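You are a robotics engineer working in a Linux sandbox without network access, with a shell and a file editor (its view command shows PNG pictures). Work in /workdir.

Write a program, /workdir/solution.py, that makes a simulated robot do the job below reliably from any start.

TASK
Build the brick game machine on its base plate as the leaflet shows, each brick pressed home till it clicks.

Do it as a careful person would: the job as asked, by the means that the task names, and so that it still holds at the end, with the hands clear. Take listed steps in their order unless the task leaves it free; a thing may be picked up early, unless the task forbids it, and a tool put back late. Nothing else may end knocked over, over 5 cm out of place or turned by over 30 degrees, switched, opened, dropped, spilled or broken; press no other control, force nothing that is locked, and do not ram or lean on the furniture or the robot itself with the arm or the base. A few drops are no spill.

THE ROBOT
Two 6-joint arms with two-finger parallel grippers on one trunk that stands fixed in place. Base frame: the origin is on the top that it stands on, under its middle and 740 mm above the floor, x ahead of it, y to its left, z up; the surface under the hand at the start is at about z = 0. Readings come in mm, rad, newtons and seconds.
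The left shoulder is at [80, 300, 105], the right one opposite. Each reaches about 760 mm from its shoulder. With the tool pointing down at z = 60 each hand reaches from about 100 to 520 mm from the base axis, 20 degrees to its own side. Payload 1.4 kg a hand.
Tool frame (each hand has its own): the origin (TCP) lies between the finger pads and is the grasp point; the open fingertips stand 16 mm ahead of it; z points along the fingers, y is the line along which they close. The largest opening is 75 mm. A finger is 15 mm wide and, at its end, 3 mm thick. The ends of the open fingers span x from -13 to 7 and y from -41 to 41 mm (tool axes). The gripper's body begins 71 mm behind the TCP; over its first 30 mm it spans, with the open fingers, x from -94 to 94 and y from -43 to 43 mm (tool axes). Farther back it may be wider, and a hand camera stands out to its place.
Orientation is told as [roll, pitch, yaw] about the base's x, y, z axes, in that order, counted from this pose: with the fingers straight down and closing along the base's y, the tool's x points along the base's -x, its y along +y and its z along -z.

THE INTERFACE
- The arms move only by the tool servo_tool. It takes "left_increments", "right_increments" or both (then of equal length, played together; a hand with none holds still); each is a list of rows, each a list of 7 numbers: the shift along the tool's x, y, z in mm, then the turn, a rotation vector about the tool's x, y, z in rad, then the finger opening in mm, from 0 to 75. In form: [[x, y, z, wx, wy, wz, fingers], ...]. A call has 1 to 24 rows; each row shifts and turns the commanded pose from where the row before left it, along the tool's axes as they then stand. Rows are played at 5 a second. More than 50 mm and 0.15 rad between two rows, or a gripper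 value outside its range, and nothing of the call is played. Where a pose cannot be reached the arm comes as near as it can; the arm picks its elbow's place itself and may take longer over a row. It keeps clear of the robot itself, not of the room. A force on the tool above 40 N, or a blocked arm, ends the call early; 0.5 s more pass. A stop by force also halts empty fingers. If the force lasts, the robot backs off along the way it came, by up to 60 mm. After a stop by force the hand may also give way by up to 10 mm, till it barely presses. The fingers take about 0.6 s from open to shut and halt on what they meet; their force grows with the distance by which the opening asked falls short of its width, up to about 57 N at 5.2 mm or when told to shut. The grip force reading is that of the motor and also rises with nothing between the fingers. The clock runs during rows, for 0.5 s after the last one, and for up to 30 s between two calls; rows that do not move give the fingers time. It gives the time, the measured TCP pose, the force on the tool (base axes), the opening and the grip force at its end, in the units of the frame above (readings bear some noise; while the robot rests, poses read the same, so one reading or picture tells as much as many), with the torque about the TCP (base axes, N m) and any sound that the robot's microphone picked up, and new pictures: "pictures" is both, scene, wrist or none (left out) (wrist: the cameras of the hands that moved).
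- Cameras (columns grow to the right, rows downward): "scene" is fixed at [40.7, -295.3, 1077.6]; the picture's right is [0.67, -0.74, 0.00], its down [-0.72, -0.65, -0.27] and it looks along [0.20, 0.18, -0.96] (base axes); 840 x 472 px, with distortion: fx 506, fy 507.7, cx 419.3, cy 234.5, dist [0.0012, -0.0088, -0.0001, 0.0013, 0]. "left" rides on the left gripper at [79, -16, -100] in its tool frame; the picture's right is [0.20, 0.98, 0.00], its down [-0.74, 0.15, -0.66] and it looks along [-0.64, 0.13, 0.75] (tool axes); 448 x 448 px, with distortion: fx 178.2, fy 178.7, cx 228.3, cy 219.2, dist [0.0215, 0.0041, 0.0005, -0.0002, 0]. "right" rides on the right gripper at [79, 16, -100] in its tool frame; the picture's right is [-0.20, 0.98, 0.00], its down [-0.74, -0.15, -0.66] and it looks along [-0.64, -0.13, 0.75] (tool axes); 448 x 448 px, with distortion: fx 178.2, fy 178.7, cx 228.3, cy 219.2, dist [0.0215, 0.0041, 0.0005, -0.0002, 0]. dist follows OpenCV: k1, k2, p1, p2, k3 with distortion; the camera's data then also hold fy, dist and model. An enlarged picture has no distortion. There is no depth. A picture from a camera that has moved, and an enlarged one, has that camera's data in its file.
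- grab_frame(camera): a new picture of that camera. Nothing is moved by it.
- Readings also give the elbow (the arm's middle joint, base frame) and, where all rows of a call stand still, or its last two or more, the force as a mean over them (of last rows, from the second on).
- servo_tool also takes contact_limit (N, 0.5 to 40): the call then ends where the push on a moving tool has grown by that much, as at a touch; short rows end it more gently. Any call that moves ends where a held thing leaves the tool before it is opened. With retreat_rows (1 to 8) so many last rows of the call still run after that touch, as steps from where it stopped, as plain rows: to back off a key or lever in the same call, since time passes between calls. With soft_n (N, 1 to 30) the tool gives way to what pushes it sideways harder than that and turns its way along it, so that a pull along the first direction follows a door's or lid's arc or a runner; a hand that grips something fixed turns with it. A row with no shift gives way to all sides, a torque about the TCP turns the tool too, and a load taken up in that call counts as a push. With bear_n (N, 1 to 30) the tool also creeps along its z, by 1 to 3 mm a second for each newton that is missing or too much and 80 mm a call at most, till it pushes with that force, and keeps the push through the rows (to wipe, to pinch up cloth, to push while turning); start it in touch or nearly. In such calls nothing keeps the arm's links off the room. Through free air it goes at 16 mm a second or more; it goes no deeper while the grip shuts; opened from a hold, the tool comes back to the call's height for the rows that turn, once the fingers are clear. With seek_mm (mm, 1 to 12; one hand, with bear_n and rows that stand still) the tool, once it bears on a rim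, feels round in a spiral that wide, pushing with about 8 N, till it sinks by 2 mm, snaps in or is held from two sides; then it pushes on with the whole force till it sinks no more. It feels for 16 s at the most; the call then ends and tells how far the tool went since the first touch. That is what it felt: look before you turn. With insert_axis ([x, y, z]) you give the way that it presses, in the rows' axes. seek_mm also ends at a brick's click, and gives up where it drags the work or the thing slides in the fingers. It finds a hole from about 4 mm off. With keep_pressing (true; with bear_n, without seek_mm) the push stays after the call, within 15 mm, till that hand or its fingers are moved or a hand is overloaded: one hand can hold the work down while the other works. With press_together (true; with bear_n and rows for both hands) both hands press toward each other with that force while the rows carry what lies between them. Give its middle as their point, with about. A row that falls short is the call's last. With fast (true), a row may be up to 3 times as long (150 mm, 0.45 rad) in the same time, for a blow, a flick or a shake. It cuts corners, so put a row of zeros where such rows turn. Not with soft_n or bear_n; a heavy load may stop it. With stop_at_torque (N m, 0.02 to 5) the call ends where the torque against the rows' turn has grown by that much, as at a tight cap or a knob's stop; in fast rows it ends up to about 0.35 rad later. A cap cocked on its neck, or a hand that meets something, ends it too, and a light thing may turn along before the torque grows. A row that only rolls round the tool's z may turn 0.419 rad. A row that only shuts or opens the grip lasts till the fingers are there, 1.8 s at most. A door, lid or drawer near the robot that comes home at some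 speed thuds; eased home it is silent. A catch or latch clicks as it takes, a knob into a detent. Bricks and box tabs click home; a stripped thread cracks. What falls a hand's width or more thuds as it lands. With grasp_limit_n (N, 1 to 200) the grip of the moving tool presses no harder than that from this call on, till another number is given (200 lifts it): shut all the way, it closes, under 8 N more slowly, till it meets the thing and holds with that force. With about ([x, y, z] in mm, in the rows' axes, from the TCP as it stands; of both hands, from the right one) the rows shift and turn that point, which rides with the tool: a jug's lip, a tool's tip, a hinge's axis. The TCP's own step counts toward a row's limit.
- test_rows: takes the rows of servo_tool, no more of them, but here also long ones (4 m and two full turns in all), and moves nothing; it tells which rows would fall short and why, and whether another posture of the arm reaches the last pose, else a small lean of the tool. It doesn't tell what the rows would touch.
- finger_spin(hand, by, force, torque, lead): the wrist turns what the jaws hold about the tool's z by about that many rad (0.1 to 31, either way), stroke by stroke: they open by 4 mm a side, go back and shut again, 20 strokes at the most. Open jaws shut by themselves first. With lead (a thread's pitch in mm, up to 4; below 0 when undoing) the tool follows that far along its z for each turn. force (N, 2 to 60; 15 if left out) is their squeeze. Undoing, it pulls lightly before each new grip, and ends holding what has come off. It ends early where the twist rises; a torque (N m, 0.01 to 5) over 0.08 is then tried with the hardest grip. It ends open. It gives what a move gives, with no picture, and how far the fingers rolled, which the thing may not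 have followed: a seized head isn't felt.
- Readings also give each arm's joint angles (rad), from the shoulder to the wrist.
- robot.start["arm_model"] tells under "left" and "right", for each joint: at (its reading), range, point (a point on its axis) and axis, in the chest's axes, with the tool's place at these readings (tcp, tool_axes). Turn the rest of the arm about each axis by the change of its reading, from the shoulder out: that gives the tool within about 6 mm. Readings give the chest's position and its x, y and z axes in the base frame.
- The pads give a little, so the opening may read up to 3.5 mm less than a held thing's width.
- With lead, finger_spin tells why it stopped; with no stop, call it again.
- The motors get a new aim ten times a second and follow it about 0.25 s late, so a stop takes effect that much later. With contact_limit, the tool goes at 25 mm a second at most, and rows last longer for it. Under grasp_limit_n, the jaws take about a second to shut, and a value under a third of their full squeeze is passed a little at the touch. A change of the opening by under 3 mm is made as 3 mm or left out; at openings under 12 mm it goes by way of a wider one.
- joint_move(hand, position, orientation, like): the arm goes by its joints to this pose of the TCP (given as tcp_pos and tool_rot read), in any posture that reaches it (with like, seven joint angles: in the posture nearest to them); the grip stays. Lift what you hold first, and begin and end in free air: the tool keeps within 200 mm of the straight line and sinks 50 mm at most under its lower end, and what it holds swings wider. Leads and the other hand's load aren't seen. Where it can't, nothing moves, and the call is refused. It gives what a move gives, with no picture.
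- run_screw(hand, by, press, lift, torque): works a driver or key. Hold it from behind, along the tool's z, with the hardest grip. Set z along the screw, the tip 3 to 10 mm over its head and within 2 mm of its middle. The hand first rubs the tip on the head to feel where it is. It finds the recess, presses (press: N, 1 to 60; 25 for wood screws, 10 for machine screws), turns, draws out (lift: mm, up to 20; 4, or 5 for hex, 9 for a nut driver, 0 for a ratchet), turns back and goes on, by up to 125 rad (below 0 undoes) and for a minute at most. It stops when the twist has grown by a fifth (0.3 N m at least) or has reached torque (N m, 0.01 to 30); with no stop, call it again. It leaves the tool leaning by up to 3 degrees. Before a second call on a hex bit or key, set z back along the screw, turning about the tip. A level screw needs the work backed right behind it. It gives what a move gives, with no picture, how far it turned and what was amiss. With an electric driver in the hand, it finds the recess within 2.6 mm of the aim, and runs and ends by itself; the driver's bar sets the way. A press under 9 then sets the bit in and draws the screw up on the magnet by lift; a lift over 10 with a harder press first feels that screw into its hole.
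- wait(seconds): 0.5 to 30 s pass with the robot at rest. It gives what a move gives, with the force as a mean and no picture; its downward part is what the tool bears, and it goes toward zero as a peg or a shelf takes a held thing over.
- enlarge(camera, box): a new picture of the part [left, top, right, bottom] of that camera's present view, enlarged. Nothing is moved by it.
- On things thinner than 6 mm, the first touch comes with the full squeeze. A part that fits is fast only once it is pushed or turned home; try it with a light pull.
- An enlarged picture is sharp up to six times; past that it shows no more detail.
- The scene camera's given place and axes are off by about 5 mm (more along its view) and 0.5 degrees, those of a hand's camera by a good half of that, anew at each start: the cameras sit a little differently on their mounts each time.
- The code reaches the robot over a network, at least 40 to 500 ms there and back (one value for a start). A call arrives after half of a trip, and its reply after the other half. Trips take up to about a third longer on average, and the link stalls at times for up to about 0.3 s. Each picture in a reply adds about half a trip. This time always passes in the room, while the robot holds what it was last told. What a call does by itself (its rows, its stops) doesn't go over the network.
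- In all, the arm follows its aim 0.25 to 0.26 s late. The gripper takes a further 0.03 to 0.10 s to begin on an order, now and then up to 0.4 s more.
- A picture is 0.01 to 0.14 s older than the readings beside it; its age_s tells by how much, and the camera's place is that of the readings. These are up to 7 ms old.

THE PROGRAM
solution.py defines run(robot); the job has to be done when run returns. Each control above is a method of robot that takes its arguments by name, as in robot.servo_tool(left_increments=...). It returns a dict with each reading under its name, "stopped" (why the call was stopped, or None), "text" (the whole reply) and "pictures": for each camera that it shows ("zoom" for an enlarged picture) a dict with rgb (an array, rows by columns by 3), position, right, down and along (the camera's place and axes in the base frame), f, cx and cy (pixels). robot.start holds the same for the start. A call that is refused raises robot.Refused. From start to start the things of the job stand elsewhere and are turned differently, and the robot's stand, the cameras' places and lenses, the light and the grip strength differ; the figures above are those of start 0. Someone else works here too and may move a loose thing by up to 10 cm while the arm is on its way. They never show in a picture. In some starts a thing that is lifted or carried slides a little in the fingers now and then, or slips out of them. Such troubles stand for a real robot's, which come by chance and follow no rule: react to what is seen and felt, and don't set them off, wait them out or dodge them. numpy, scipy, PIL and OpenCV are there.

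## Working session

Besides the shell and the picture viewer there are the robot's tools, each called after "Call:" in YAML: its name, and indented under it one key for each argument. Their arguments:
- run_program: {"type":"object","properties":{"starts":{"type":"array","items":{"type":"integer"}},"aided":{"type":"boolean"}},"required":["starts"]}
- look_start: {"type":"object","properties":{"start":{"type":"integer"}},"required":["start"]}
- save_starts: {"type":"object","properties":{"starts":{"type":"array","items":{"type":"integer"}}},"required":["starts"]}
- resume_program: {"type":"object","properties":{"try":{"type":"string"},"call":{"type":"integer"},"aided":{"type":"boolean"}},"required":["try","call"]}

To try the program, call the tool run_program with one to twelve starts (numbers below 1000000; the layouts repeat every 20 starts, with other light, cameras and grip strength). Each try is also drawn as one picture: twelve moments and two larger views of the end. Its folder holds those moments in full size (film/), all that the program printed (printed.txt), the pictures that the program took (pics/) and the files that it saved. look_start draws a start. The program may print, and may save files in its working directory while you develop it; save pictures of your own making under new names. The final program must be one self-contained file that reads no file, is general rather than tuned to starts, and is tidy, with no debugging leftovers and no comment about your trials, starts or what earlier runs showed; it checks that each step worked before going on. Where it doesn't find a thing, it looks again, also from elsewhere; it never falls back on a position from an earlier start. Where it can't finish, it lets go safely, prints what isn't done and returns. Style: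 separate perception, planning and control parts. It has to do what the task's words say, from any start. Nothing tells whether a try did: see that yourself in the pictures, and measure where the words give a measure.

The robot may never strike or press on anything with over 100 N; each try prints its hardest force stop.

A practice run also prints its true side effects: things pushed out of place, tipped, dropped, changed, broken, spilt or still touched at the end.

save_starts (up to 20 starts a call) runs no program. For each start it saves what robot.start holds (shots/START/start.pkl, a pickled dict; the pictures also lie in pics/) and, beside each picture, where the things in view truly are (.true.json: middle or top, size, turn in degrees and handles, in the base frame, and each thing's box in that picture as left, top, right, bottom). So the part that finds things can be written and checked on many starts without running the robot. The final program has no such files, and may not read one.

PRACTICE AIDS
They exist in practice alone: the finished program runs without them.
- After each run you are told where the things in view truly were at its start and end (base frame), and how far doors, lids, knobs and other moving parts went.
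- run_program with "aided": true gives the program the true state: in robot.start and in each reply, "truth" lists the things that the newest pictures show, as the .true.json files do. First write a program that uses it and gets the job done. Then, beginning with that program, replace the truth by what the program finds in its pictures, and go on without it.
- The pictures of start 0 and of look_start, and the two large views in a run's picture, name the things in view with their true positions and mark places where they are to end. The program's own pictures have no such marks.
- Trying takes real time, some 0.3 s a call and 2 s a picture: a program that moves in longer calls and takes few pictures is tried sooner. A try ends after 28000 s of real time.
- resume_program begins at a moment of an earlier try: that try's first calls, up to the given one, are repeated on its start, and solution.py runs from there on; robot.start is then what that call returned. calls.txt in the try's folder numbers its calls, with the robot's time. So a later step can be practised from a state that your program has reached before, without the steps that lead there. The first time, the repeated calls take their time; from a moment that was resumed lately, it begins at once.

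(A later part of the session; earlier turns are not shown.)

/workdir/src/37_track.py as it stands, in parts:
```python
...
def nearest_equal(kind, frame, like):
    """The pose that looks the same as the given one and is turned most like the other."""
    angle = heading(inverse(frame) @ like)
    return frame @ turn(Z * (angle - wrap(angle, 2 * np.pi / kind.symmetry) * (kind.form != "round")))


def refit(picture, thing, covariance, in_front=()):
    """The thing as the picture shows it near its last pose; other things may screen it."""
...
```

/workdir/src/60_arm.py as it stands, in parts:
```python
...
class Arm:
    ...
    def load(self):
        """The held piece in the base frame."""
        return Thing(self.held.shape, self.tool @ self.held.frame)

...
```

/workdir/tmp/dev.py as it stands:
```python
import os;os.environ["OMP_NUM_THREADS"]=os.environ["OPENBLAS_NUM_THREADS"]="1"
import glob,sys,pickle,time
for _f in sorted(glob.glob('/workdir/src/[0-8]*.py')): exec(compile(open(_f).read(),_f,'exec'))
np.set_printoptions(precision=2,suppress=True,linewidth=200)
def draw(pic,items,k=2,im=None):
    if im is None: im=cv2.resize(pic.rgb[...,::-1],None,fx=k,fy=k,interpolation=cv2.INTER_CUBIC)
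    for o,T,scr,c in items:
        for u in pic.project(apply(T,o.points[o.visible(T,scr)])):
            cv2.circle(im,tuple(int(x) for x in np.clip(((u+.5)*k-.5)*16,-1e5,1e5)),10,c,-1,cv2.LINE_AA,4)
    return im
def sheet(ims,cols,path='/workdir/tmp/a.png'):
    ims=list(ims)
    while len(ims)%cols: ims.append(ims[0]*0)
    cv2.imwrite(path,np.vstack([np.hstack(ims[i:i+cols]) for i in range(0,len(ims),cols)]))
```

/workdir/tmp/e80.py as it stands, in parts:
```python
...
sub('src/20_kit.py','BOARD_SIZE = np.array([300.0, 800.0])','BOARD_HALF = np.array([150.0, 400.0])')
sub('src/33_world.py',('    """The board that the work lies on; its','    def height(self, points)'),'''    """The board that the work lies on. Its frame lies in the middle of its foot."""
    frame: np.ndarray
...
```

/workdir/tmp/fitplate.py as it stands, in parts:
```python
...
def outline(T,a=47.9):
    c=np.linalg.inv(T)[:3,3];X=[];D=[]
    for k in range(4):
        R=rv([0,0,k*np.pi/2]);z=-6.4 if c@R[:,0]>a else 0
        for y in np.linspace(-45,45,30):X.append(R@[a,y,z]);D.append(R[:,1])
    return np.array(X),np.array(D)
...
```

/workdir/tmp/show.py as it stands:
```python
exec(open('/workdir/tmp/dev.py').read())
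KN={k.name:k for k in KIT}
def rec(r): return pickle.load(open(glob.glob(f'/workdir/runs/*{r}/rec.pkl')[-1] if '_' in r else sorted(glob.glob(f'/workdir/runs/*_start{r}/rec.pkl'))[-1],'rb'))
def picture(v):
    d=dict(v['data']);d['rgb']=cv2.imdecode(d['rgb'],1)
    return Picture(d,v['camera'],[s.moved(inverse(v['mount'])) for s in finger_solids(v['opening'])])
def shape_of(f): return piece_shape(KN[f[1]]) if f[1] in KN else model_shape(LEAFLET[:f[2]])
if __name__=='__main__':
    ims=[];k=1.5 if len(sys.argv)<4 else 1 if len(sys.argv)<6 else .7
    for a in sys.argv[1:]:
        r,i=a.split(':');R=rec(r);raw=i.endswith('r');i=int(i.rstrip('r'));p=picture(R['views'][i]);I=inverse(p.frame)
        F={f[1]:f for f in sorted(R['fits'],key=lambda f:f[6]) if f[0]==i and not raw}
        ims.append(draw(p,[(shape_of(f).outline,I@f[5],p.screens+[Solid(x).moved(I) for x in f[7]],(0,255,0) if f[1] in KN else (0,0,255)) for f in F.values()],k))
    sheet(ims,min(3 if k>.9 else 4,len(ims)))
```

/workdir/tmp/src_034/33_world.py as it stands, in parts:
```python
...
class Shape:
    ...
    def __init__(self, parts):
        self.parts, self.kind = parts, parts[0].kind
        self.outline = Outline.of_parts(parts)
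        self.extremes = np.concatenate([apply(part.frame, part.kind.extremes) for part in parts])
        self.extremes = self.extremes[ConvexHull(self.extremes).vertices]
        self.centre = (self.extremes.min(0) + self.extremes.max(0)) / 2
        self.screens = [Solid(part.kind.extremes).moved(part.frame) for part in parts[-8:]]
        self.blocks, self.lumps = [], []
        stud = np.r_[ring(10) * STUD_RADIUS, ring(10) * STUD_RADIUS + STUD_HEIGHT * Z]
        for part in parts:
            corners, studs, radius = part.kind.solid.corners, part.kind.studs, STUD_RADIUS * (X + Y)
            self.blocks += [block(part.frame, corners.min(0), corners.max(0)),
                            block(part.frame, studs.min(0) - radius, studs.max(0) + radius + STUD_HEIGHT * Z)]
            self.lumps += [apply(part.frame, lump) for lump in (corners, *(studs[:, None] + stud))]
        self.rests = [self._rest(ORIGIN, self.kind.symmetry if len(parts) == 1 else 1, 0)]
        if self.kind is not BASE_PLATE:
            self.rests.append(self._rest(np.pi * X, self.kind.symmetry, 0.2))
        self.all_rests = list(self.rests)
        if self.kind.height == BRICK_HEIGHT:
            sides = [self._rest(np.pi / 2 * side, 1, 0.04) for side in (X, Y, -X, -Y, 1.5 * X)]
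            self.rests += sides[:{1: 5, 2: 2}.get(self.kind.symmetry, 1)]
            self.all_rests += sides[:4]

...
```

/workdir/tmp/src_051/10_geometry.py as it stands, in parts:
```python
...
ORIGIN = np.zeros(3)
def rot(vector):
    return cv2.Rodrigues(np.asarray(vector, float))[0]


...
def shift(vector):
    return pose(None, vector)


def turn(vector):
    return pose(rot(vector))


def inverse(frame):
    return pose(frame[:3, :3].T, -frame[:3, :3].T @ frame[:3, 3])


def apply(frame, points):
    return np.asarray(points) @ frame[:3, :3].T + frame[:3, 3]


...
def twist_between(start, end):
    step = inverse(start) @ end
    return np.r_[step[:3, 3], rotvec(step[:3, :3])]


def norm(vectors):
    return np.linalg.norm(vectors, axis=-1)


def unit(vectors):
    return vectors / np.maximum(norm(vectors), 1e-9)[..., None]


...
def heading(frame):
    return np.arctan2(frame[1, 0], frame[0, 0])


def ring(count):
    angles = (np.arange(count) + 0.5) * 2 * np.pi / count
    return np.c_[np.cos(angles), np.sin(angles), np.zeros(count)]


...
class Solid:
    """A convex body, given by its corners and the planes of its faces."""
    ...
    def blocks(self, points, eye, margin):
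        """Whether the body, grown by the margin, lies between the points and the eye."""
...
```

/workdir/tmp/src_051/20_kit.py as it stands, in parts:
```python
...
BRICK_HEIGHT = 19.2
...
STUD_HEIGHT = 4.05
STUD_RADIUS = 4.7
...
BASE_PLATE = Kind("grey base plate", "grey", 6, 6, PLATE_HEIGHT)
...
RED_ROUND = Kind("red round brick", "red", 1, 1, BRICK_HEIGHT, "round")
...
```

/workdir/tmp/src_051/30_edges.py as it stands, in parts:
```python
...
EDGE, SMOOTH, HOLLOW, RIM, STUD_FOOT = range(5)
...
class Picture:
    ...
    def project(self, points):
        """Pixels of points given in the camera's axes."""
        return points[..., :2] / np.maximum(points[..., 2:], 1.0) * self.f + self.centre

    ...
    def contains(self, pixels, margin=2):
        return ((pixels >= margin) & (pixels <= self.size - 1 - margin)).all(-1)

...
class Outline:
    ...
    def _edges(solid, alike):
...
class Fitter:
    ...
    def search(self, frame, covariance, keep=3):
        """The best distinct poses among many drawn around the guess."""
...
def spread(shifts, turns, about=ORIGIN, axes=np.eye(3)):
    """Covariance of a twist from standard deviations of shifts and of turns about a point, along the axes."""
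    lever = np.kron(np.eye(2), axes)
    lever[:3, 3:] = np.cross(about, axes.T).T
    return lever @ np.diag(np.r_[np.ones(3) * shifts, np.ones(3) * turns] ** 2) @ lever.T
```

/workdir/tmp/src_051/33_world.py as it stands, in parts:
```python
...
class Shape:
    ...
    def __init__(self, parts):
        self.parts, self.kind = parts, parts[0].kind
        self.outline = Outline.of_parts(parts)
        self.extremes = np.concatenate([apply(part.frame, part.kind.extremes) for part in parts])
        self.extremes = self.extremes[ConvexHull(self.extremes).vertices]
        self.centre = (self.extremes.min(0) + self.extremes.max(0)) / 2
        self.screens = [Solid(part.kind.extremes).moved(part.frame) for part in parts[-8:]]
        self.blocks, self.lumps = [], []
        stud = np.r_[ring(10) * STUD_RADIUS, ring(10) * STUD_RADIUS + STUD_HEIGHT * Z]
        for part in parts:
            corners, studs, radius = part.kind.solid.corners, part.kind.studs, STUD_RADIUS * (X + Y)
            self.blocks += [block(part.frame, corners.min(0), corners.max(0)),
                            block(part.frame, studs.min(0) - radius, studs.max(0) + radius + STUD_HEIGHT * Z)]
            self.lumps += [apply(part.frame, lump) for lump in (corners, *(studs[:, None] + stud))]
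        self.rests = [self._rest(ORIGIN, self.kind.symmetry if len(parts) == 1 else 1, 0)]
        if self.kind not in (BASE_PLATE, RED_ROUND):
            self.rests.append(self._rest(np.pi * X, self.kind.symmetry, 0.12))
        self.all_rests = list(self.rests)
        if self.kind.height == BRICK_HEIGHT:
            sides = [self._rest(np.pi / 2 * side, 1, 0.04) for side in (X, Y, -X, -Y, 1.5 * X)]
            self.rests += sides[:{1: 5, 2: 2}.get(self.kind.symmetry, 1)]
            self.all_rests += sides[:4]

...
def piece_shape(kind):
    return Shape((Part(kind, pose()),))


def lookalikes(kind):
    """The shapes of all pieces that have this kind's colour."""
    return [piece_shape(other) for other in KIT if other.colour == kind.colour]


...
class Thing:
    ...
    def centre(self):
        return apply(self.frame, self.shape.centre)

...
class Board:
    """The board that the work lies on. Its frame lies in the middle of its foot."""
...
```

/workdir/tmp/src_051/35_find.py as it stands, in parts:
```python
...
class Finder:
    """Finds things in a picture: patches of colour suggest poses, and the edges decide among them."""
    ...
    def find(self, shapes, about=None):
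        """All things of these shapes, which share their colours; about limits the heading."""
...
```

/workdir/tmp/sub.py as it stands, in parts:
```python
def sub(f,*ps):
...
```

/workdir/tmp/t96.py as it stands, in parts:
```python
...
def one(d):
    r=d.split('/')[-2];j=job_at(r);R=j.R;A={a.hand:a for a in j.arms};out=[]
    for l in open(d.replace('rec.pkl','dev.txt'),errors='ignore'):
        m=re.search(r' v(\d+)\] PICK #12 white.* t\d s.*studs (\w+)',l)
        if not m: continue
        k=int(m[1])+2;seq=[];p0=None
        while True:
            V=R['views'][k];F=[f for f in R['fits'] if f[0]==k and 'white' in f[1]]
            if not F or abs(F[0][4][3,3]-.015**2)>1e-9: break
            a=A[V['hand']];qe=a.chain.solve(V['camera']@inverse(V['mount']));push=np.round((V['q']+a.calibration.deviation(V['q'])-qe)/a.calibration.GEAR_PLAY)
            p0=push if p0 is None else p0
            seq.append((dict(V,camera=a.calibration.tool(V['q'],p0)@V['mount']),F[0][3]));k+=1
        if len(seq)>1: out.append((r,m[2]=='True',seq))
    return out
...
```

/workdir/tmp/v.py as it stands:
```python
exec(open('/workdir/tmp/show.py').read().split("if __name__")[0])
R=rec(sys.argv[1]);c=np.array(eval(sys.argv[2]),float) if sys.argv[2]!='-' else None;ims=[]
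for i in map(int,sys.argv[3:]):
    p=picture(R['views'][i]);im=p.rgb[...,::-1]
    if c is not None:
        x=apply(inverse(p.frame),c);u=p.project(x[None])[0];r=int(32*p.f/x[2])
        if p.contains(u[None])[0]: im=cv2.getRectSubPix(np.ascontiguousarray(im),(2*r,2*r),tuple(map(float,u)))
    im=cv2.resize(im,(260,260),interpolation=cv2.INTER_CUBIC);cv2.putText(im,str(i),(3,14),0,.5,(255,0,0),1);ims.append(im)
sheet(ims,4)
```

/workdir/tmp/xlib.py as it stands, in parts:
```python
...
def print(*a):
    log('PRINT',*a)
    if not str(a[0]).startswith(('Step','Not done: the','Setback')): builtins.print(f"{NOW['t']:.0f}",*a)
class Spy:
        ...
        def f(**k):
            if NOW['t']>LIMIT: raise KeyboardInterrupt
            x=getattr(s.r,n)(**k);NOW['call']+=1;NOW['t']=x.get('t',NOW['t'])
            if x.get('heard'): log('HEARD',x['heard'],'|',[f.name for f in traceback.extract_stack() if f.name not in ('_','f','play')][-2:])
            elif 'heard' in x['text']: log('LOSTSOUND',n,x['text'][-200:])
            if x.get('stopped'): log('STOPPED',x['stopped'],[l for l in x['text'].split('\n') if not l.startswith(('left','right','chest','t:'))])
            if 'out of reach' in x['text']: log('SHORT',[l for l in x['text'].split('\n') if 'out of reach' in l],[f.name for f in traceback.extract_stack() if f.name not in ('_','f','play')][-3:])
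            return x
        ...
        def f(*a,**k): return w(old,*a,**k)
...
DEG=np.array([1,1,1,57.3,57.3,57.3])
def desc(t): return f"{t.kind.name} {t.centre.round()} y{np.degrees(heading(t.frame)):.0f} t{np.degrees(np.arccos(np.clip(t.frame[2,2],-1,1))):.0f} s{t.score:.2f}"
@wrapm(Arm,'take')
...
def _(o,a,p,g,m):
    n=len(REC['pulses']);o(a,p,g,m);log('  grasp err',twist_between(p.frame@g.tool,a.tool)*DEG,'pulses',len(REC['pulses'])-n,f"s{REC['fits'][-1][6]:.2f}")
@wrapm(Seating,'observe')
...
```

View /workdir/tmp/a.png

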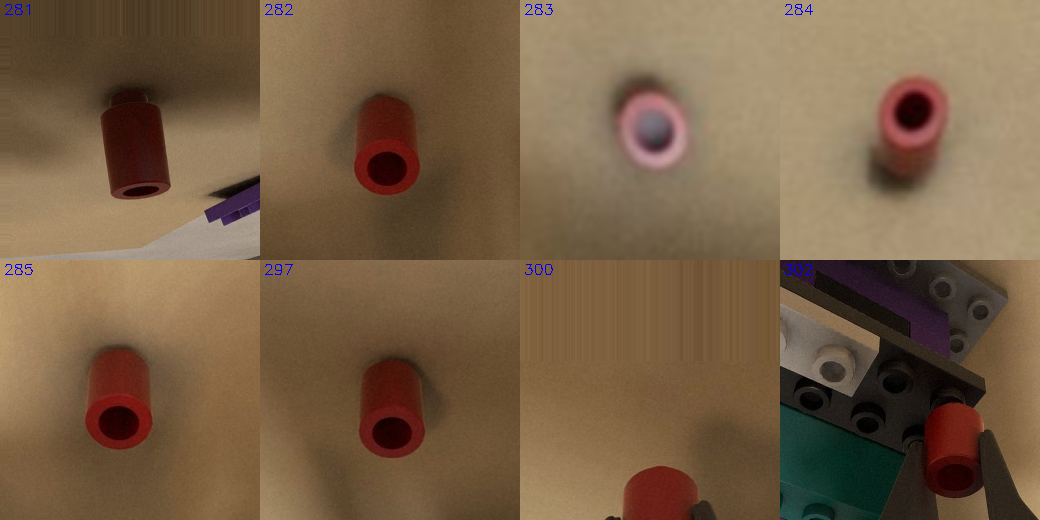

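```bash
cd /workdir; python3 tmp/v.py 070_start1317 "[212,126,11]" 268 269 270 274 275 276 279 280; grep "found" runs/070_start1317/dev.txt | awk -F'v' '{split($2,a,"]"); if(a[1]>=200&&a[1]<=280)print}' | grep -o "v[0-9]*\]\|red round brick[^']*" | tr '\n' ' ' | sed 's/\(v[0-9]*\] \)\+\(v[0-9]*\] red\)/\2/g'; sed -n 20,62p src/20_kit.py; cat src/37_track.py | sed -n 1,75p
```

```text
v268] red round brick [213. 126.  13.] y89 t92 s0.86 v269] red round brick [207. 124.  10.] y-91 t90 s0.82 v275] red round brick [211. 125.  11.] y-90 t90 s0.83 
class Kind:
    """A sort of piece. Its frame lies in the middle of its foot, x along it and z up."""

    def __init__(self, name, colour, length, width, height, form="box"):
        self.name, self.colour, self.height, self.form = name, colour, height, form
        self.look = colour, length, width, form
        self.half = np.array([length, width]) * PITCH / 2 - SIDE_PLAY
        a, b = self.half
        corners = box([-a, -b, 0], [a, b, height])
        self.studs = np.array([[(i - (length - 1) / 2) * PITCH, (j - (width - 1) / 2) * PITCH, height]
                               for i in range(length) for j in range(width)])
        self.symmetry = 4 if length == width else 2
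        if form == "slope":
            profile = [(-b, 0), (-b, SLOPE_LIP), (0, height), (b, height), (b, 0)]
            corners = [(x, y, z) for x in (-a, a) for y, z in profile]
            self.studs = self.studs[self.studs[:, 1] > 0]
            self.symmetry = 1
        elif form == "round":
            corners = np.concatenate([ring(24) * (a - 0.15) + level * Z for level in (0, height)])
            self.symmetry = 24
        self.solid = Solid(corners)
        self.hollow = Solid(self.solid.corners * [*1 - WALL / self.half, 0.5])
        self.centre = height / 2 * Z
        stud_tops = self.studs[:, None] + ring(8) * (STUD_RADIUS - 0.5) + STUD_HEIGHT * Z
        self.extremes = np.r_[self.solid.corners, stud_tops.reshape(-1, 3)]


BASE_PLATE = Kind("grey base plate", "grey", 6, 6, PLATE_HEIGHT)
PURPLE_2X4 = Kind("purple 2x4 brick", "purple", 4, 2, BRICK_HEIGHT)
PURPLE_1X4 = Kind("purple 1x4 brick", "purple", 4, 1, BRICK_HEIGHT)
PURPLE_1X2 = Kind("purple 1x2 brick", "purple", 2, 1, BRICK_HEIGHT)
PURPLE_PLATE = Kind("purple 2x4 plate", "purple", 4, 2, PLATE_HEIGHT)
BLACK_2X2 = Kind("black 2x2 brick", "black", 2, 2, BRICK_HEIGHT)
BLACK_PLATE = Kind("black 2x4 plate", "black", 4, 2, PLATE_HEIGHT)
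TEAL_2X4 = Kind("teal 2x4 brick", "teal", 4, 2, BRICK_HEIGHT)
TEAL_SLOPE = Kind("teal sloped brick", "teal", 4, 2, BRICK_HEIGHT, "slope")
YELLOW_2X4 = Kind("yellow 2x4 brick", "yellow", 4, 2, BRICK_HEIGHT)
WHITE_PLATE = Kind("white 1x2 plate", "white", 2, 1, PLATE_HEIGHT)
RED_ROUND = Kind("red round brick", "red", 1, 1, BRICK_HEIGHT, "round")


@dataclass(eq=False)


# =============================================================================
# Perception: keeping track of things
# =============================================================================

SURE = 0.7
GOOD_FIT = 0.5
FAIR_FIT = 0.4


def pieces_in(view, board, obstacles, kinds=KIT):
    """The loose pieces in a view that have the colour of one of the kinds."""
    finder = Finder(view.picture(), board, obstacles)
    one_of_each_colour = {kind.colour: kind for kind in kinds}.values()
    return [thing for kind in one_of_each_colour for thing in finder.find(lookalikes(kind))]


def equal_poses(kind, frame):
    count = min(kind.symmetry, 16)
    return [frame @ turn(Z * 2 * np.pi * index / count) for index in range(count)]


def nearest_equal(kind, frame, like):
    """The pose that looks the same as the given one and is turned most like the other."""
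    angle = heading(inverse(frame) @ like)
    return frame @ turn(Z * (angle - wrap(angle, 2 * np.pi / kind.symmetry) * (kind.form != "round")))


def refit(picture, thing, covariance, in_front=()):
    """The thing as the picture shows it near its last pose; other things may screen it."""
    to_camera = inverse(picture.frame)
    screens = picture.screens + [solid.moved(to_camera @ other.frame) for other in in_front for solid in other.shape.screens]
    fit = Fitter(picture, thing.shape.outline, screens).fit(to_camera @ thing.frame, covariance)
    frame = picture.frame @ fit.frame
    return Thing(thing.shape, nearest_equal(thing.kind, frame, thing.frame), fit.score)


def refit_loose(picture, piece, model):
    """A loose piece near its last pose. The smallest plate hardly shows a slight lean and is then taken to lie level."""
    level = piece.kind is WHITE_PLATE and piece.frame[2, 2] > 0.99
    guess = Thing(piece.shape, pose(rot(Z * heading(piece.frame)), piece.frame[:3, 3])) if level else piece

    def within(reach, angle):
        lean = 0.004 if level else angle
        return refit(picture, guess, spread(reach, [lean, lean, angle], piece.shape.centre), [model])

    seen = within(2, 0.015)
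    return seen if seen.score >= GOOD_FIT else max(seen, within(4, 0.06), key=lambda thing: thing.score)


def refit_model(picture, model, about, widely, in_front=()):
    """The model near its last pose. A wide search also tries it a stud aside, as rows of studs look alike."""
    covariance = spread(1.5, [0.005, 0.005, 0.012], about)
    seen = refit(picture, model, covariance * (12 if widely else 1), in_front)
    while widely:
        others = [refit(picture, Thing(model.shape, seen.frame @ shift(PITCH * way)), covariance / 9, in_front)
                  for way in (X, Y, -X, -Y)]
        best = max(others, key=lambda thing: thing.score)
        if best.score < seen.score + 0.02:
            break
        seen = best
    return seen


def part_as_seen(picture, model, part):
    """The piece at or near a part's place on the model, or None; and whether it is in place."""
    piece, rest = Thing(piece_shape(part.kind), model.frame @ part.frame), Thing(model.shape.minus([part]), model.frame)
    seen = refit(picture, piece, spread(0.4, 0.005), [rest])
    if seen.score < GOOD_FIT + 0.1:
        perched = refit(picture, Thing(piece.shape, shift(STUD_HEIGHT * Z) @ piece.frame), spread([3, 3, 1], 0.08), [rest])
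        if perched.score > max(seen.score + 0.15, GOOD_FIT):
            return perched, False
    return (seen, True) if seen.score > FAIR_FIT else (None, False)
```

View /workdir/tmp/a.png

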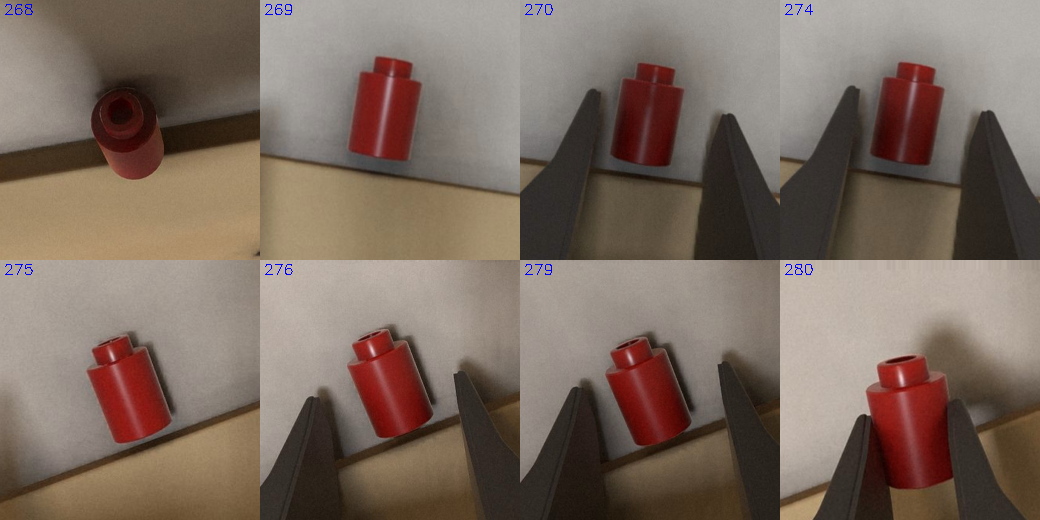

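```bash
cd /workdir; sed -n 4,12p tmp/show.py; cat > tmp/t102.py <<'EOF'
exec(open('/workdir/tmp/show.py').read().split("if __name__")[0])
import multiprocessing as mp
def desc(t): return f"{t.centre.round()} y{np.degrees(heading(t.frame)):.0f} t{np.degrees(np.arccos(np.clip(t.frame[2,2],-1,1))):.0f} s{t.score:.2f}"
def one(r):
    try:R=rec(r)
    except Exception: return []
    out=[]
    for vi,name,n,f0,c,f1,s,*_ in R['fits']:
        if n>1 or name not in KN: continue
        sh=piece_shape(KN[name])
        if np.allclose(c,spread(5,0.06,sh.centre)):
            v=R['views'][vi];p=picture(v)
            found=[t for t in Finder(p,Board(v['board'])).find(lookalikes(KN[name])) if norm(t.centre-apply(f0,sh.centre))<40 and t.score>.6]
            if not found: continue
            seen=min(found,key=lambda t:norm(t.centre-apply(f0,sh.centre)))
            if norm(twist_between(f0,nearest_equal(KN[name],seen.frame,f0))[3:])<.3: continue
            again=refit(p,seen,spread(5,0.06,sh.centre))
            out.append(f"{r} v{vi} {name}: kept {desc(Thing(sh,f1,s))} | seen {desc(seen)} edge {again.score:.2f}")
    return out
runs=[d.split('/')[-2] for d in sorted(glob.glob('/workdir/runs/0[4-7]*_start*/rec.pkl'))]
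with mp.Pool(2) as P:
    for o in P.imap(one,runs):
        for l in o: print(l)
EOF
time python3 tmp/t102.py 2>&1 | tail -30
```

```text
def picture(v):
    d=dict(v['data']);d['rgb']=cv2.imdecode(d['rgb'],1)
    return Picture(d,v['camera'],[s.moved(inverse(v['mount'])) for s in finger_solids(v['opening'])])
def shape_of(f): return piece_shape(KN[f[1]]) if f[1] in KN else model_shape(LEAFLET[:f[2]])
if __name__=='__main__':
    ims=[];k=1.5 if len(sys.argv)<4 else 1 if len(sys.argv)<6 else .7
    for a in sys.argv[1:]:
        r,i=a.split(':');R=rec(r);raw=i.endswith('r');i=int(i.rstrip('r'));p=picture(R['views'][i]);I=inverse(p.frame)
        F={f[1]:f for f in sorted(R['fits'],key=lambda f:f[6]) if f[0]==i and not raw}
070_start1317 v269 red round brick: kept [211. 124.  10.] y89 t90 s0.80 | seen [207. 124.   9.] y-91 t90 s0.81 edge 0.75
070_start1317 v275 red round brick: kept [215. 125.  11.] y90 t91 s0.73 | seen [211. 125.  11.] y-90 t90 s0.81 edge 0.82
real	0m15.935s
user	0m24.915s
sys	0m1.829s
```

```bash
cd /workdir && sed -n 118,215p src/30_edges.py; sed -n 250,293p src/30_edges.py
```

```text
        self.studs = studs[np.min([solid.distance(studs + Z) for solid in solids], 0) > 0]
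        rows = []
        for solid, colour in zip(solids, colours):
            rows += self._edges(solid, [other for other, c in zip(solids, colours) if c == colour and other is not solid])
        for stud, outward in itertools.product(self.studs, ring(12)):
            along = np.cross(Z, outward)
            rows.append([*stud + outward * HOLE_RADIUS + STUD_HEIGHT * Z, *along, *Z, *Z, RIM])
            rows.append([*stud + outward * STUD_RADIUS, *along, *outward, *Z, STUD_FOOT])
        if hollow:
            rows += [[*row[:6], *-Z, *-Z, HOLLOW] for row in self._edges(hollow, []) if abs(row[2]) < 0.01]
        rows = np.array(rows)
        self.points, self.along, self.face_a, self.face_b = np.split(rows[:, :12], 4, 1)
        self.sort = rows[:, 12].astype(int)

    @classmethod
    def of_parts(cls, parts):
        return cls([part.kind.solid.moved(part.frame) for part in parts], [part.kind.colour for part in parts],
                   np.concatenate([apply(part.frame, part.kind.studs) for part in parts]), parts[0].kind.hollow)

    @classmethod
    def of_fingertips(cls, opening):
        outline = cls(finger_solids(opening, 1), ["black", "black"])
        outline.sort[:] = SMOOTH
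        return outline

    @staticmethod
    def _edges(solid, alike):
        on_face = np.abs(solid.corners @ solid.planes[:, :3].T + solid.planes[:, 3]) < 1e-3
        for i, j in itertools.combinations(range(len(solid.corners)), 2):
            faces = solid.planes[on_face[i] & on_face[j], :3]
            if len(faces) < 2:
                continue
            span = solid.corners[j] - solid.corners[i]
            count = max(1, round(norm(span) / 2.2))
            points = solid.corners[i] + np.outer((np.arange(count) + 0.5) / count, span)
            for other in alike:
                points = points[other.distance(points) > 0.5]
            for point in points:
                yield [*point, *unit(span), *faces[0], *faces[1], SMOOTH if faces[0] @ faces[1] > 0.9 else EDGE]

    def visible(self, frame, screens=()):
        """Indices of the points in sight; the frame and the screening solids are in the camera's axes."""
        eye = inverse(frame)[:3, 3]
        view = unit(eye - self.points)
        a, b = (view * self.face_a).sum(1), (view * self.face_b).sum(1)
        facing = np.choose(self.sort, [np.maximum(a, b) > 0.04, a * b < 0, a > 0.25, a > 0.35, (a > 0.2) & (b > 0.2)])
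        index = np.flatnonzero(facing)
        for solid in self.solids:
            index = index[~solid.blocks(self.points[index], eye, -0.05)]
        for solid in screens:
            index = index[~solid.blocks(apply(frame, self.points[index]), ORIGIN, 1.0)]
        offset = self.points[index, None] - self.studs
        ray = view[index, None]
        rise = np.where(np.abs(ray[..., 2]) < 1e-6, 1e-6, ray[..., 2])
        ends = np.sort([-offset[..., 2] / rise, (STUD_HEIGHT - 0.3 - offset[..., 2]) / rise], 0)
        nearest = -(offset * ray)[..., :2].sum(2) / np.maximum((ray[..., :2] ** 2).sum(2), 1e-9)
        nearest = np.clip(nearest, np.maximum(ends[0], 1.0), ends[1])
        behind_stud = (ends[1] > 1.0) & (norm((offset + nearest[..., None] * ray)[..., :2]) < STUD_RADIUS + 0.15)
        return index[~behind_stud.any(1)]


@dataclass
class Fit:
    frame: np.ndarray        # the body in the camera's axes
    score: float             # share of its outline that lies on edges
    rim_score: float = None  # the same for the rims of studs and hollow foot, where some are in sight


class Fitter:
    """Finds the pose of an outline in a picture, from a guess with given standard deviations."""

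    def __init__(self, picture, outline, screens=()):
        self.picture, self.outline, self.screens = picture, outline, screens

    def _layout(self, frame, index=None):
        """Visible points: indices, pixels, pixel motion and normals (outward at the studs)."""
        if index is None:
            index = self.outline.visible(frame, self.screens)
            index = index[self.picture.contains(self.picture.project(apply(frame, self.outline.points[index])))]
        pixels, motion = self.picture.motion(frame, self.outline.points[index])
        along = unit(np.einsum("nij,nj->ni", motion[:, :, :3], self.outline.along[index]))
        return index, pixels, motion, along[:, ::-1] * [-1, 1]

    def search(self, frame, covariance, keep=3):
        """The best distinct poses among many drawn around the guess."""
        index, pixels, motion, normals = self._layout(frame)
        if len(index) < 12:
            return [frame]
        random = np.random.default_rng(0)
        chosen = random.permutation(len(index))[:220]
        pixels, motion, normals = pixels[chosen], motion[chosen], normals[chosen]
        layer = np.round(np.arctan2(normals[:, 1], normals[:, 0]) * DIRECTIONS / 2 / np.pi).astype(int) % DIRECTIONS
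        layer = np.where(self.outline.sort[index[chosen]] >= RIM, layer, DIRECTIONS + layer % (DIRECTIONS // 2))
        root = np.linalg.cholesky(covariance)
        _, reach, axes = np.linalg.svd((motion @ root).reshape(-1, 6) / np.sqrt(len(pixels)), full_matrices=False)
        root = root @ axes.T
        effect = (motion @ root).astype(np.float32)
        width, height = self.picture.size
        weight *= np.exp(-(aslant / (0.6 * slope + 1e-6)) ** 2)
        owner, step = np.nonzero((slope[:, 1:-1] > slope[:, :-2]) & (slope[:, 1:-1] >= slope[:, 2:]))
        before, peak, after = (slope[owner, step + k] for k in range(3))
        offset = steps[step + 1] + 0.25 * (after - before) / (2 * peak - before - after)
        return owner, offset, weight[owner, step + 1]

    def refine(self, frame, guess, covariance):
        stiffness = np.linalg.inv(covariance)
        for widths in ((2.0, 1.6, 1.3, 1.0), (1.0, 0.8, 0.6, 0.6, 0.5, 0.5, 0.5)):
            index, pixels, motion, normals = self._layout(frame)
            if len(index) < 12:
                return Fit(frame, 0.0)
            owner, offset, sureness = self._crossings(index, pixels, normals, round(3 * widths[0]))
            effect = np.einsum("ni,nij->nj", normals, motion)[owner]
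            strayed, twist = twist_between(guess, frame), np.zeros(6)
            for width in widths:
                weight = sureness * np.exp(-0.5 * ((offset - effect @ twist) / width) ** 2)
                weight /= np.bincount(owner, weight, len(index))[owner] + 0.2
                information = effect.T @ (effect * weight[:, None]) / width ** 2
                twist = np.linalg.solve(information + stiffness,
                                        effect.T @ (weight * offset) / width ** 2 - stiffness @ strayed)
            frame = twisted(frame, twist)
        match = np.zeros(len(index))
        np.maximum.at(match, owner, np.sqrt(sureness) * np.exp(-0.5 * ((offset - effect @ twist) / 0.7) ** 2))
        rims = np.isin(self.outline.sort[index], (RIM, HOLLOW))
        return Fit(frame, match.mean(), match[rims].mean() if rims.sum() > 5 else None)

    def fit(self, guess, covariance, keep=3):
        """Searches in a smaller picture first where the guess may be off by many pixels."""
        scale = self.picture.f / max(guess[2, 3], 1)
        if scale > 2.2 and scale * np.sqrt(covariance[0, 0] + covariance[1, 1]) > 9:
            coarse = Fitter(self.picture.halved, self.outline, self.screens)
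            starts = [coarse.refine(start, guess, covariance).frame for start in coarse.search(guess, covariance, keep)]
        else:
            starts = self.search(guess, covariance, keep)
        best = max((self.refine(start, guess, covariance) for start in starts), key=lambda fit: fit.score)
        return self.refine(best.frame, guess, covariance)


def spread(shifts, turns, about=ORIGIN, axes=np.eye(3)):
    """Covariance of a twist from standard deviations of shifts and of turns about a point, along the axes."""
    lever = np.kron(np.eye(2), axes)
    lever[:3, 3:] = np.cross(about, axes.T).T
    return lever @ np.diag(np.r_[np.ones(3) * shifts, np.ones(3) * turns] ** 2) @ lever.T
```

```bash
cd /workdir && sed -n 108,118p src/30_edges.py; cat > tmp/t103.py <<'EOF'
exec(open('/workdir/tmp/show.py').read().split("if __name__")[0])
import re
D=[];sh=piece_shape(RED_ROUND)
for d in sorted(glob.glob('/workdir/runs/0[4-7]*_start*/rec.pkl')):
    r=d.split('/')[-2]
    try:R=rec(r)
    except Exception: continue
    L=open(d.replace('rec.pkl','dev.txt')).read().split('\n')
    if not any('PICK #1 ' in l for l in L): continue
    on=False;last=0
    for l in L:
        if 'PICK' in l: on='red round' in l
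        if on and 'grasp err' in l:
            vi=int(re.search(r' v(\d+)\]',l)[1]);F=[f for f in R['fits'] if f[0]==vi and f[1]==RED_ROUND.name][-1][5]
            if r=='070_start1317':
                F=F@shift(sh.centre)@turn(np.pi*X)@shift(-sh.centre)
                if vi>300: break
            c=apply(F,sh.centre)
            for i in range(last,vi+1):
                v=R['views'][i];p=picture(v) if norm(v['camera'][:3,3]-c)<460 else None
                if p is None: continue
                x=apply(inverse(p.frame),apply(F,sh.extremes))
                if x[:,2].min()>30 and p.contains(p.project(x)).all() and not any(s.blocks(x,ORIGIN,1).any() for s in p.screens) and (i<50 or i>vi-8 or r=='070_start1317' and i>267):
                    D.append((r,i,dict(v,board=R['views'][-1]['board']),F))
            last=vi+2
pickle.dump(D,open('/workdir/tmp/red.pkl','wb'))
t=np.array([d[3][2,2] for d in D]);print(len(D),(t>.8).sum(),(abs(t)<.5).sum(),(t<-.8).sum())
EOF
time python3 tmp/t103.py
cat > tmp/t104.py <<'EOF'
exec(open('/workdir/tmp/show.py').read().split("if __name__")[0])
import multiprocessing as mp,collections
D=pickle.load(open('/workdir/tmp/red.pkl','rb'));sh=piece_shape(RED_ROUND)
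def one(d):
    r,i,v,F=d;p=picture(v);c=apply(F,sh.centre)
    found=[t for t in Finder(p,Board(v['board'])).find([sh]) if norm(t.centre-c)<40]
    t=max(found,key=lambda t:t.score,default=None)
    sort='up' if F[2,2]>.8 else 'down' if F[2,2]<-.8 else 'lying'
    return r,i,sort,'near' if norm(p.frame[:3,3]-c)<215 else 'far',('none' if t is None else 'ok' if t.frame[:3,2]@F[:3,2]>.8 else 'wrong'),t.score if t else 0,t.frame[2,2] if t else 0
with mp.Pool(2) as P: out=P.map(one,D,8)
G=collections.defaultdict(list)
for o in out:G[o[2:5]].append(o[5])
for k in sorted(G):print(*k,len(G[k]),np.percentile(G[k],[5,50,95]))
print([(o[0][4:].replace('start',''),o[1],o[2],o[3],round(float(o[5]),2),round(o[6])) for o in out if o[4]=='wrong' and o[5]>.66 and o[2]!='down'][:25])
EOF
time python3 tmp/t104.py
```

```text
def sample(image, pixels):
    pixels = pixels.astype(np.float32)
    return cv2.remap(image, pixels[..., 0], pixels[..., 1], cv2.INTER_CUBIC, borderMode=cv2.BORDER_REPLICATE)


class Outline:
    """Points along the edges and stud rims of joined bodies; seams within one colour are left out."""

    def __init__(self, solids, colours, studs=np.zeros((0, 3)), hollow=None):
        self.solids = solids
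        self.studs = studs[np.min([solid.distance(studs + Z) for solid in solids], 0) > 0]
713 511 183 19
down far none 1 [0. 0. 0.]
down far wrong 9 [0.56 0.66 0.69]
down near wrong 9 [0.57 0.58 0.65]
lying far none 5 [0. 0. 0.]
lying far ok 67 [0.65 0.73 0.85]
lying far wrong 6 [0.32 0.68 0.71]
lying near none 2 [0. 0. 0.]
lying near ok 100 [0.72 0.8  0.91]
lying near wrong 3 [0.42 0.61 0.68]
up far none 29 [0. 0. 0.]
up far ok 231 [0.64 0.82 0.92]
up far wrong 1 [0.28 0.28 0.28]
up near none 1 [0. 0. 0.]
up near ok 249 [0.7  0.78 0.86]
[('400', 20, 'lying', 'far', 0.67, 0), ('417', 256, 'lying', 'near', 0.69, 0), ('617', 20, 'lying', 'far', 0.69, 0), ('700', 19, 'lying', 'far', 0.69, 0), ('1100', 17, 'lying', 'far', 0.71, 0)]
real	1m47.890s
user	1m37.022s
sys	0m8.443s

real	0m55.454s
user	1m42.707s
sys	0m4.031s
```

```bash
cd /workdir && cp -r src tmp/src_e101 && python3 - <<'EOF'
import sys; sys.path.insert(0,'tmp')
from sub import sub
sub('src/30_edges.py',
'''            rows.append([*stud + outward * STUD_RADIUS, *along, *outward, *Z, STUD_FOOT])
''','''            rows.append([*stud + outward * STUD_RADIUS, *along, *outward, *Z, STUD_FOOT])
        if len(studs) == 1:  # Only the stud's flanks tell one end of a lying round brick from the other.
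            circle = studs + ring(24) * STUD_RADIUS
            rows += [row for row in self._edges(Solid(np.r_[circle, circle + STUD_HEIGHT * Z]), solids)]
''')
sub('src/33_world.py','if self.kind not in (BASE_PLATE, RED_ROUND):','if self.kind is not BASE_PLATE:')
EOF
python3 tmp/t104.py
```

```text
down far none 1 [0. 0. 0.]
down far ok 9 [0.82 0.83 0.85]
down near ok 9 [0.75 0.79 0.84]
lying far none 4 [0. 0. 0.]
lying far ok 71 [0.66 0.74 0.86]
lying far wrong 3 [0.23 0.4  0.5 ]
lying near none 2 [0. 0. 0.]
lying near ok 99 [0.73 0.81 0.9 ]
lying near wrong 4 [0.49 0.65 0.85]
up far none 29 [0. 0. 0.]
up far ok 190 [0.66 0.81 0.88]
up far wrong 42 [0.65 0.8  0.91]
up near none 1 [0. 0. 0.]
up near ok 242 [0.69 0.78 0.84]
up near wrong 7 [0.71 0.81 0.9 ]
[('405', 19, 'up', 'far', 0.77, -1), ('405', 20, 'up', 'far', 0.8, -1), ('405', 22, 'up', 'far', 0.88, -1), ('410', 22, 'up', 'far', 0.77, -1), ('413', 18, 'up', 'far', 0.8, -1), ('414', 3, 'up', 'far', 0.76, -1), ('414', 9, 'up', 'far', 0.72, -1), ('415', 239, 'up', 'near', 0.82, -1), ('415', 241, 'up', 'near', 0.74, -1), ('417', 253, 'lying', 'near', 0.88, 0), ('417', 256, 'lying', 'near', 0.69, 0), ('417', 258, 'up', 'near', 0.81, -1), ('501', 6, 'up', 'far', 0.92, -1), ('502', 20, 'up', 'far', 0.77, -1), ('503', 2, 'up', 'far', 0.77, -1), ('503', 12, 'up', 'far', 0.73, -1), ('509', 24, 'up', 'far', 0.71, -1), ('514', 3, 'up', 'far', 0.72, -1), ('516', 254, 'up', 'near', 0.93, -1), ('603', 21, 'up', 'far', 0.81, -1), ('605', 16, 'up', 'far', 0.75, -1), ('605', 20, 'up', 'far', 0.79, -1), ('610', 9, 'up', 'far', 0.83, -1), ('610', 21, 'up', 'far', 0.71, -1), ('610', 22, 'up', 'far', 0.88, -1)]
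```

```bash
cd /workdir && cat > tmp/t105.py <<'EOF'
exec(open('/workdir/tmp/show.py').read().split("if __name__")[0])
import multiprocessing as mp,copy
D=pickle.load(open('/workdir/tmp/red.pkl','rb'));sh=piece_shape(RED_ROUND)
old=copy.copy(sh.outline);n=int((sh.outline.points[:,2]>BRICK_HEIGHT+.1).sum())
keep=~((old.points[:,2]>BRICK_HEIGHT+.1)&(old.sort!=RIM))
for k in('points','along','face_a','face_b','sort'):setattr(old,k,getattr(old,k)[keep])
def one(d):
    r,i,v,F=d;p=picture(v);c=apply(F,sh.centre);f=Finder(p,Board(v['board']));res=[]
    sort='up' if F[2,2]>.8 else 'down' if F[2,2]<-.8 else 'lying'
    if sort=='lying':
        s=sh.rests[2];rs=[replace(s,headings=np.array([h for h in s.headings if w*(rot(Z*h)@s.frame[:3,2])@F[:3,2]>.5])) for w in(1,-1)]
    else: rs=sh.rests[:2][::1 if sort=='up' else -1]
    for o in(old,sh.outline):
        for rest in rs:
            s=copy.copy(sh);s.outline=o;s.rests=[rest]
            res.append(max([t.score for t in f.find([s]) if norm(t.centre-c)<40],default=0))
    return r,i,sort,norm(p.frame[:3,3]-c)<215,np.array(res),abs(unit(p.frame[:3,3]-c)@F[:3,2])
with mp.Pool(2) as P: out=P.map(one,D,8)
pickle.dump(out,open('/workdir/tmp/red2.pkl','wb'))
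for sort in('up','down','lying'):
  for near in(0,1):
    O=[o for o in out if o[2]==sort and o[3]==near and o[4].max()>.66];S=np.array([o[4] for o in O])
    for k in(0,2): print(sort,'near' if near else 'far','new' if k else 'old',len(S),'margin',np.percentile(S[:,k]-S[:,k+1],[0,1,5,25,50,100]),'own',np.percentile(S[:,k],[0,5,50]))
print([(o[0][4:],o[1],o[4].round(2),round(float(o[5]),2)) for o in out if o[2]=='lying' and o[4].max()>.66 and o[4][2]-o[4][3]<.03])
EOF
time python3 tmp/t105.py | sed 's/array//g'
```

```text
up far old 226 margin [-0.41 -0.2  -0.16  0.01  0.05  0.2 ] own [0.3  0.66 0.82]
up far new 226 margin [-0.2  -0.18 -0.15 -0.03  0.02  0.24] own [0.54 0.64 0.79]
up near old 246 margin [-0.07 -0.04 -0.    0.09  0.12  0.29] own [0.64 0.7  0.78]
up near new 246 margin [-0.12 -0.08 -0.04  0.09  0.13  0.28] own [0.61 0.69 0.78]
down far old 9 margin [0.12 0.12 0.13 0.16 0.18 0.28] own [0.82 0.82 0.83]
down far new 9 margin [0.18 0.18 0.19 0.2  0.2  0.23] own [0.82 0.82 0.83]
down near old 9 margin [0.16 0.16 0.16 0.18 0.21 0.25] own [0.73 0.73 0.79]
down near new 9 margin [0.22 0.23 0.23 0.25 0.26 0.29] own [0.74 0.75 0.79]
lying far old 68 margin [-0.11 -0.08 -0.    0.05  0.08  0.26] own [0.53 0.64 0.73]
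lying far new 68 margin [0.02 0.03 0.04 0.07 0.1  0.36] own [0.64 0.67 0.74]
lying near old 101 margin [-0.56  0.02  0.03  0.06  0.08  0.28] own [0.13 0.72 0.8 ]
lying near new 101 margin [-0.69 -0.01  0.05  0.14  0.16  0.36] own [0.   0.72 0.81]
[('start417', 253, ([0.92, 0.88, 0.87, 0.88]), 0.92), ('start417', 256, ([0.13, 0.69, 0.  , 0.69]), 0.99), ('start516', 251, ([0.81, 0.79, 0.8 , 0.79]), 0.98), ('start1200', 20, ([0.72, 0.67, 0.71, 0.69]), 0.01), ('start1317', 268, ([0.87, 0.81, 0.82, 0.81]), 0.92)]
real	1m10.392s
user	2m10.874s
sys	0m4.504s
```

```bash
cd /workdir; cat > tmp/t106.py <<'EOF'
exec(open('/workdir/tmp/show.py').read().split("if __name__")[0])
import multiprocessing as mp,copy
sh=piece_shape(RED_ROUND);so=copy.copy(sh)
old=so.outline=copy.copy(sh.outline)
keep=~((old.points[:,2]>BRICK_HEIGHT+.1)&(old.sort!=RIM))
for k in('points','along','face_a','face_b','sort'):setattr(old,k,getattr(old,k)[keep])
def one(r):
    try:R=rec(r)
    except Exception: return []
    out=[]
    F=[f for f in R['fits'] if f[1]==RED_ROUND.name and f[5][2,3]>75 and f[5][2,3]<92][:4]
    for vi,name,n,f0,c,f1,s,*_ in F:
        p=picture(R['views'][vi]);a,b=(refit(p,Thing(x,f0),c) for x in(so,sh));ray=unit(a.centre-p.frame[:3,3]);d=(b.frame-a.frame)[:3,3]
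        out.append([d@ray,norm(d-ray*(d@ray)),np.degrees(norm((b.frame-a.frame)[:3,2])),a.score,b.score])
    return out
runs=[d.split('/')[-2] for d in sorted(glob.glob('/workdir/runs/0[4-7]*_start*/rec.pkl')) if '1317' not in d]
with mp.Pool(2) as P: O=np.array(sum(P.map(one,runs),[]))
print(len(O),(~keep).sum(),keep.sum());print(np.percentile(O,[0,5,50,95,100],axis=0))
EOF
python3 tmp/t106.py; sed -i 's/0\[4-7\]\*_start/03*_start/' tmp/t102.py; python3 tmp/t102.py 2>&1 | tail -8 | cut -c1-170
```

```text
296 72 312
[[-0.39  0.01  0.01  0.45  0.34]
 [ 0.06  0.03  0.08  0.51  0.51]
 [ 0.79  0.12  0.45  0.59  0.6 ]
 [ 2.29  0.37  1.36  0.7   0.67]
 [ 7.1   1.02  3.02  0.77  0.71]]

Traceback (most recent call last):
  File "/workdir/tmp/t102.py", line 22, in <module>
    for o in P.imap(one,runs):
             ~~~~~~^^^^^^^^^^
IndexError: too many indices for array: array is 1-dimensional, but 2 were indexed
```

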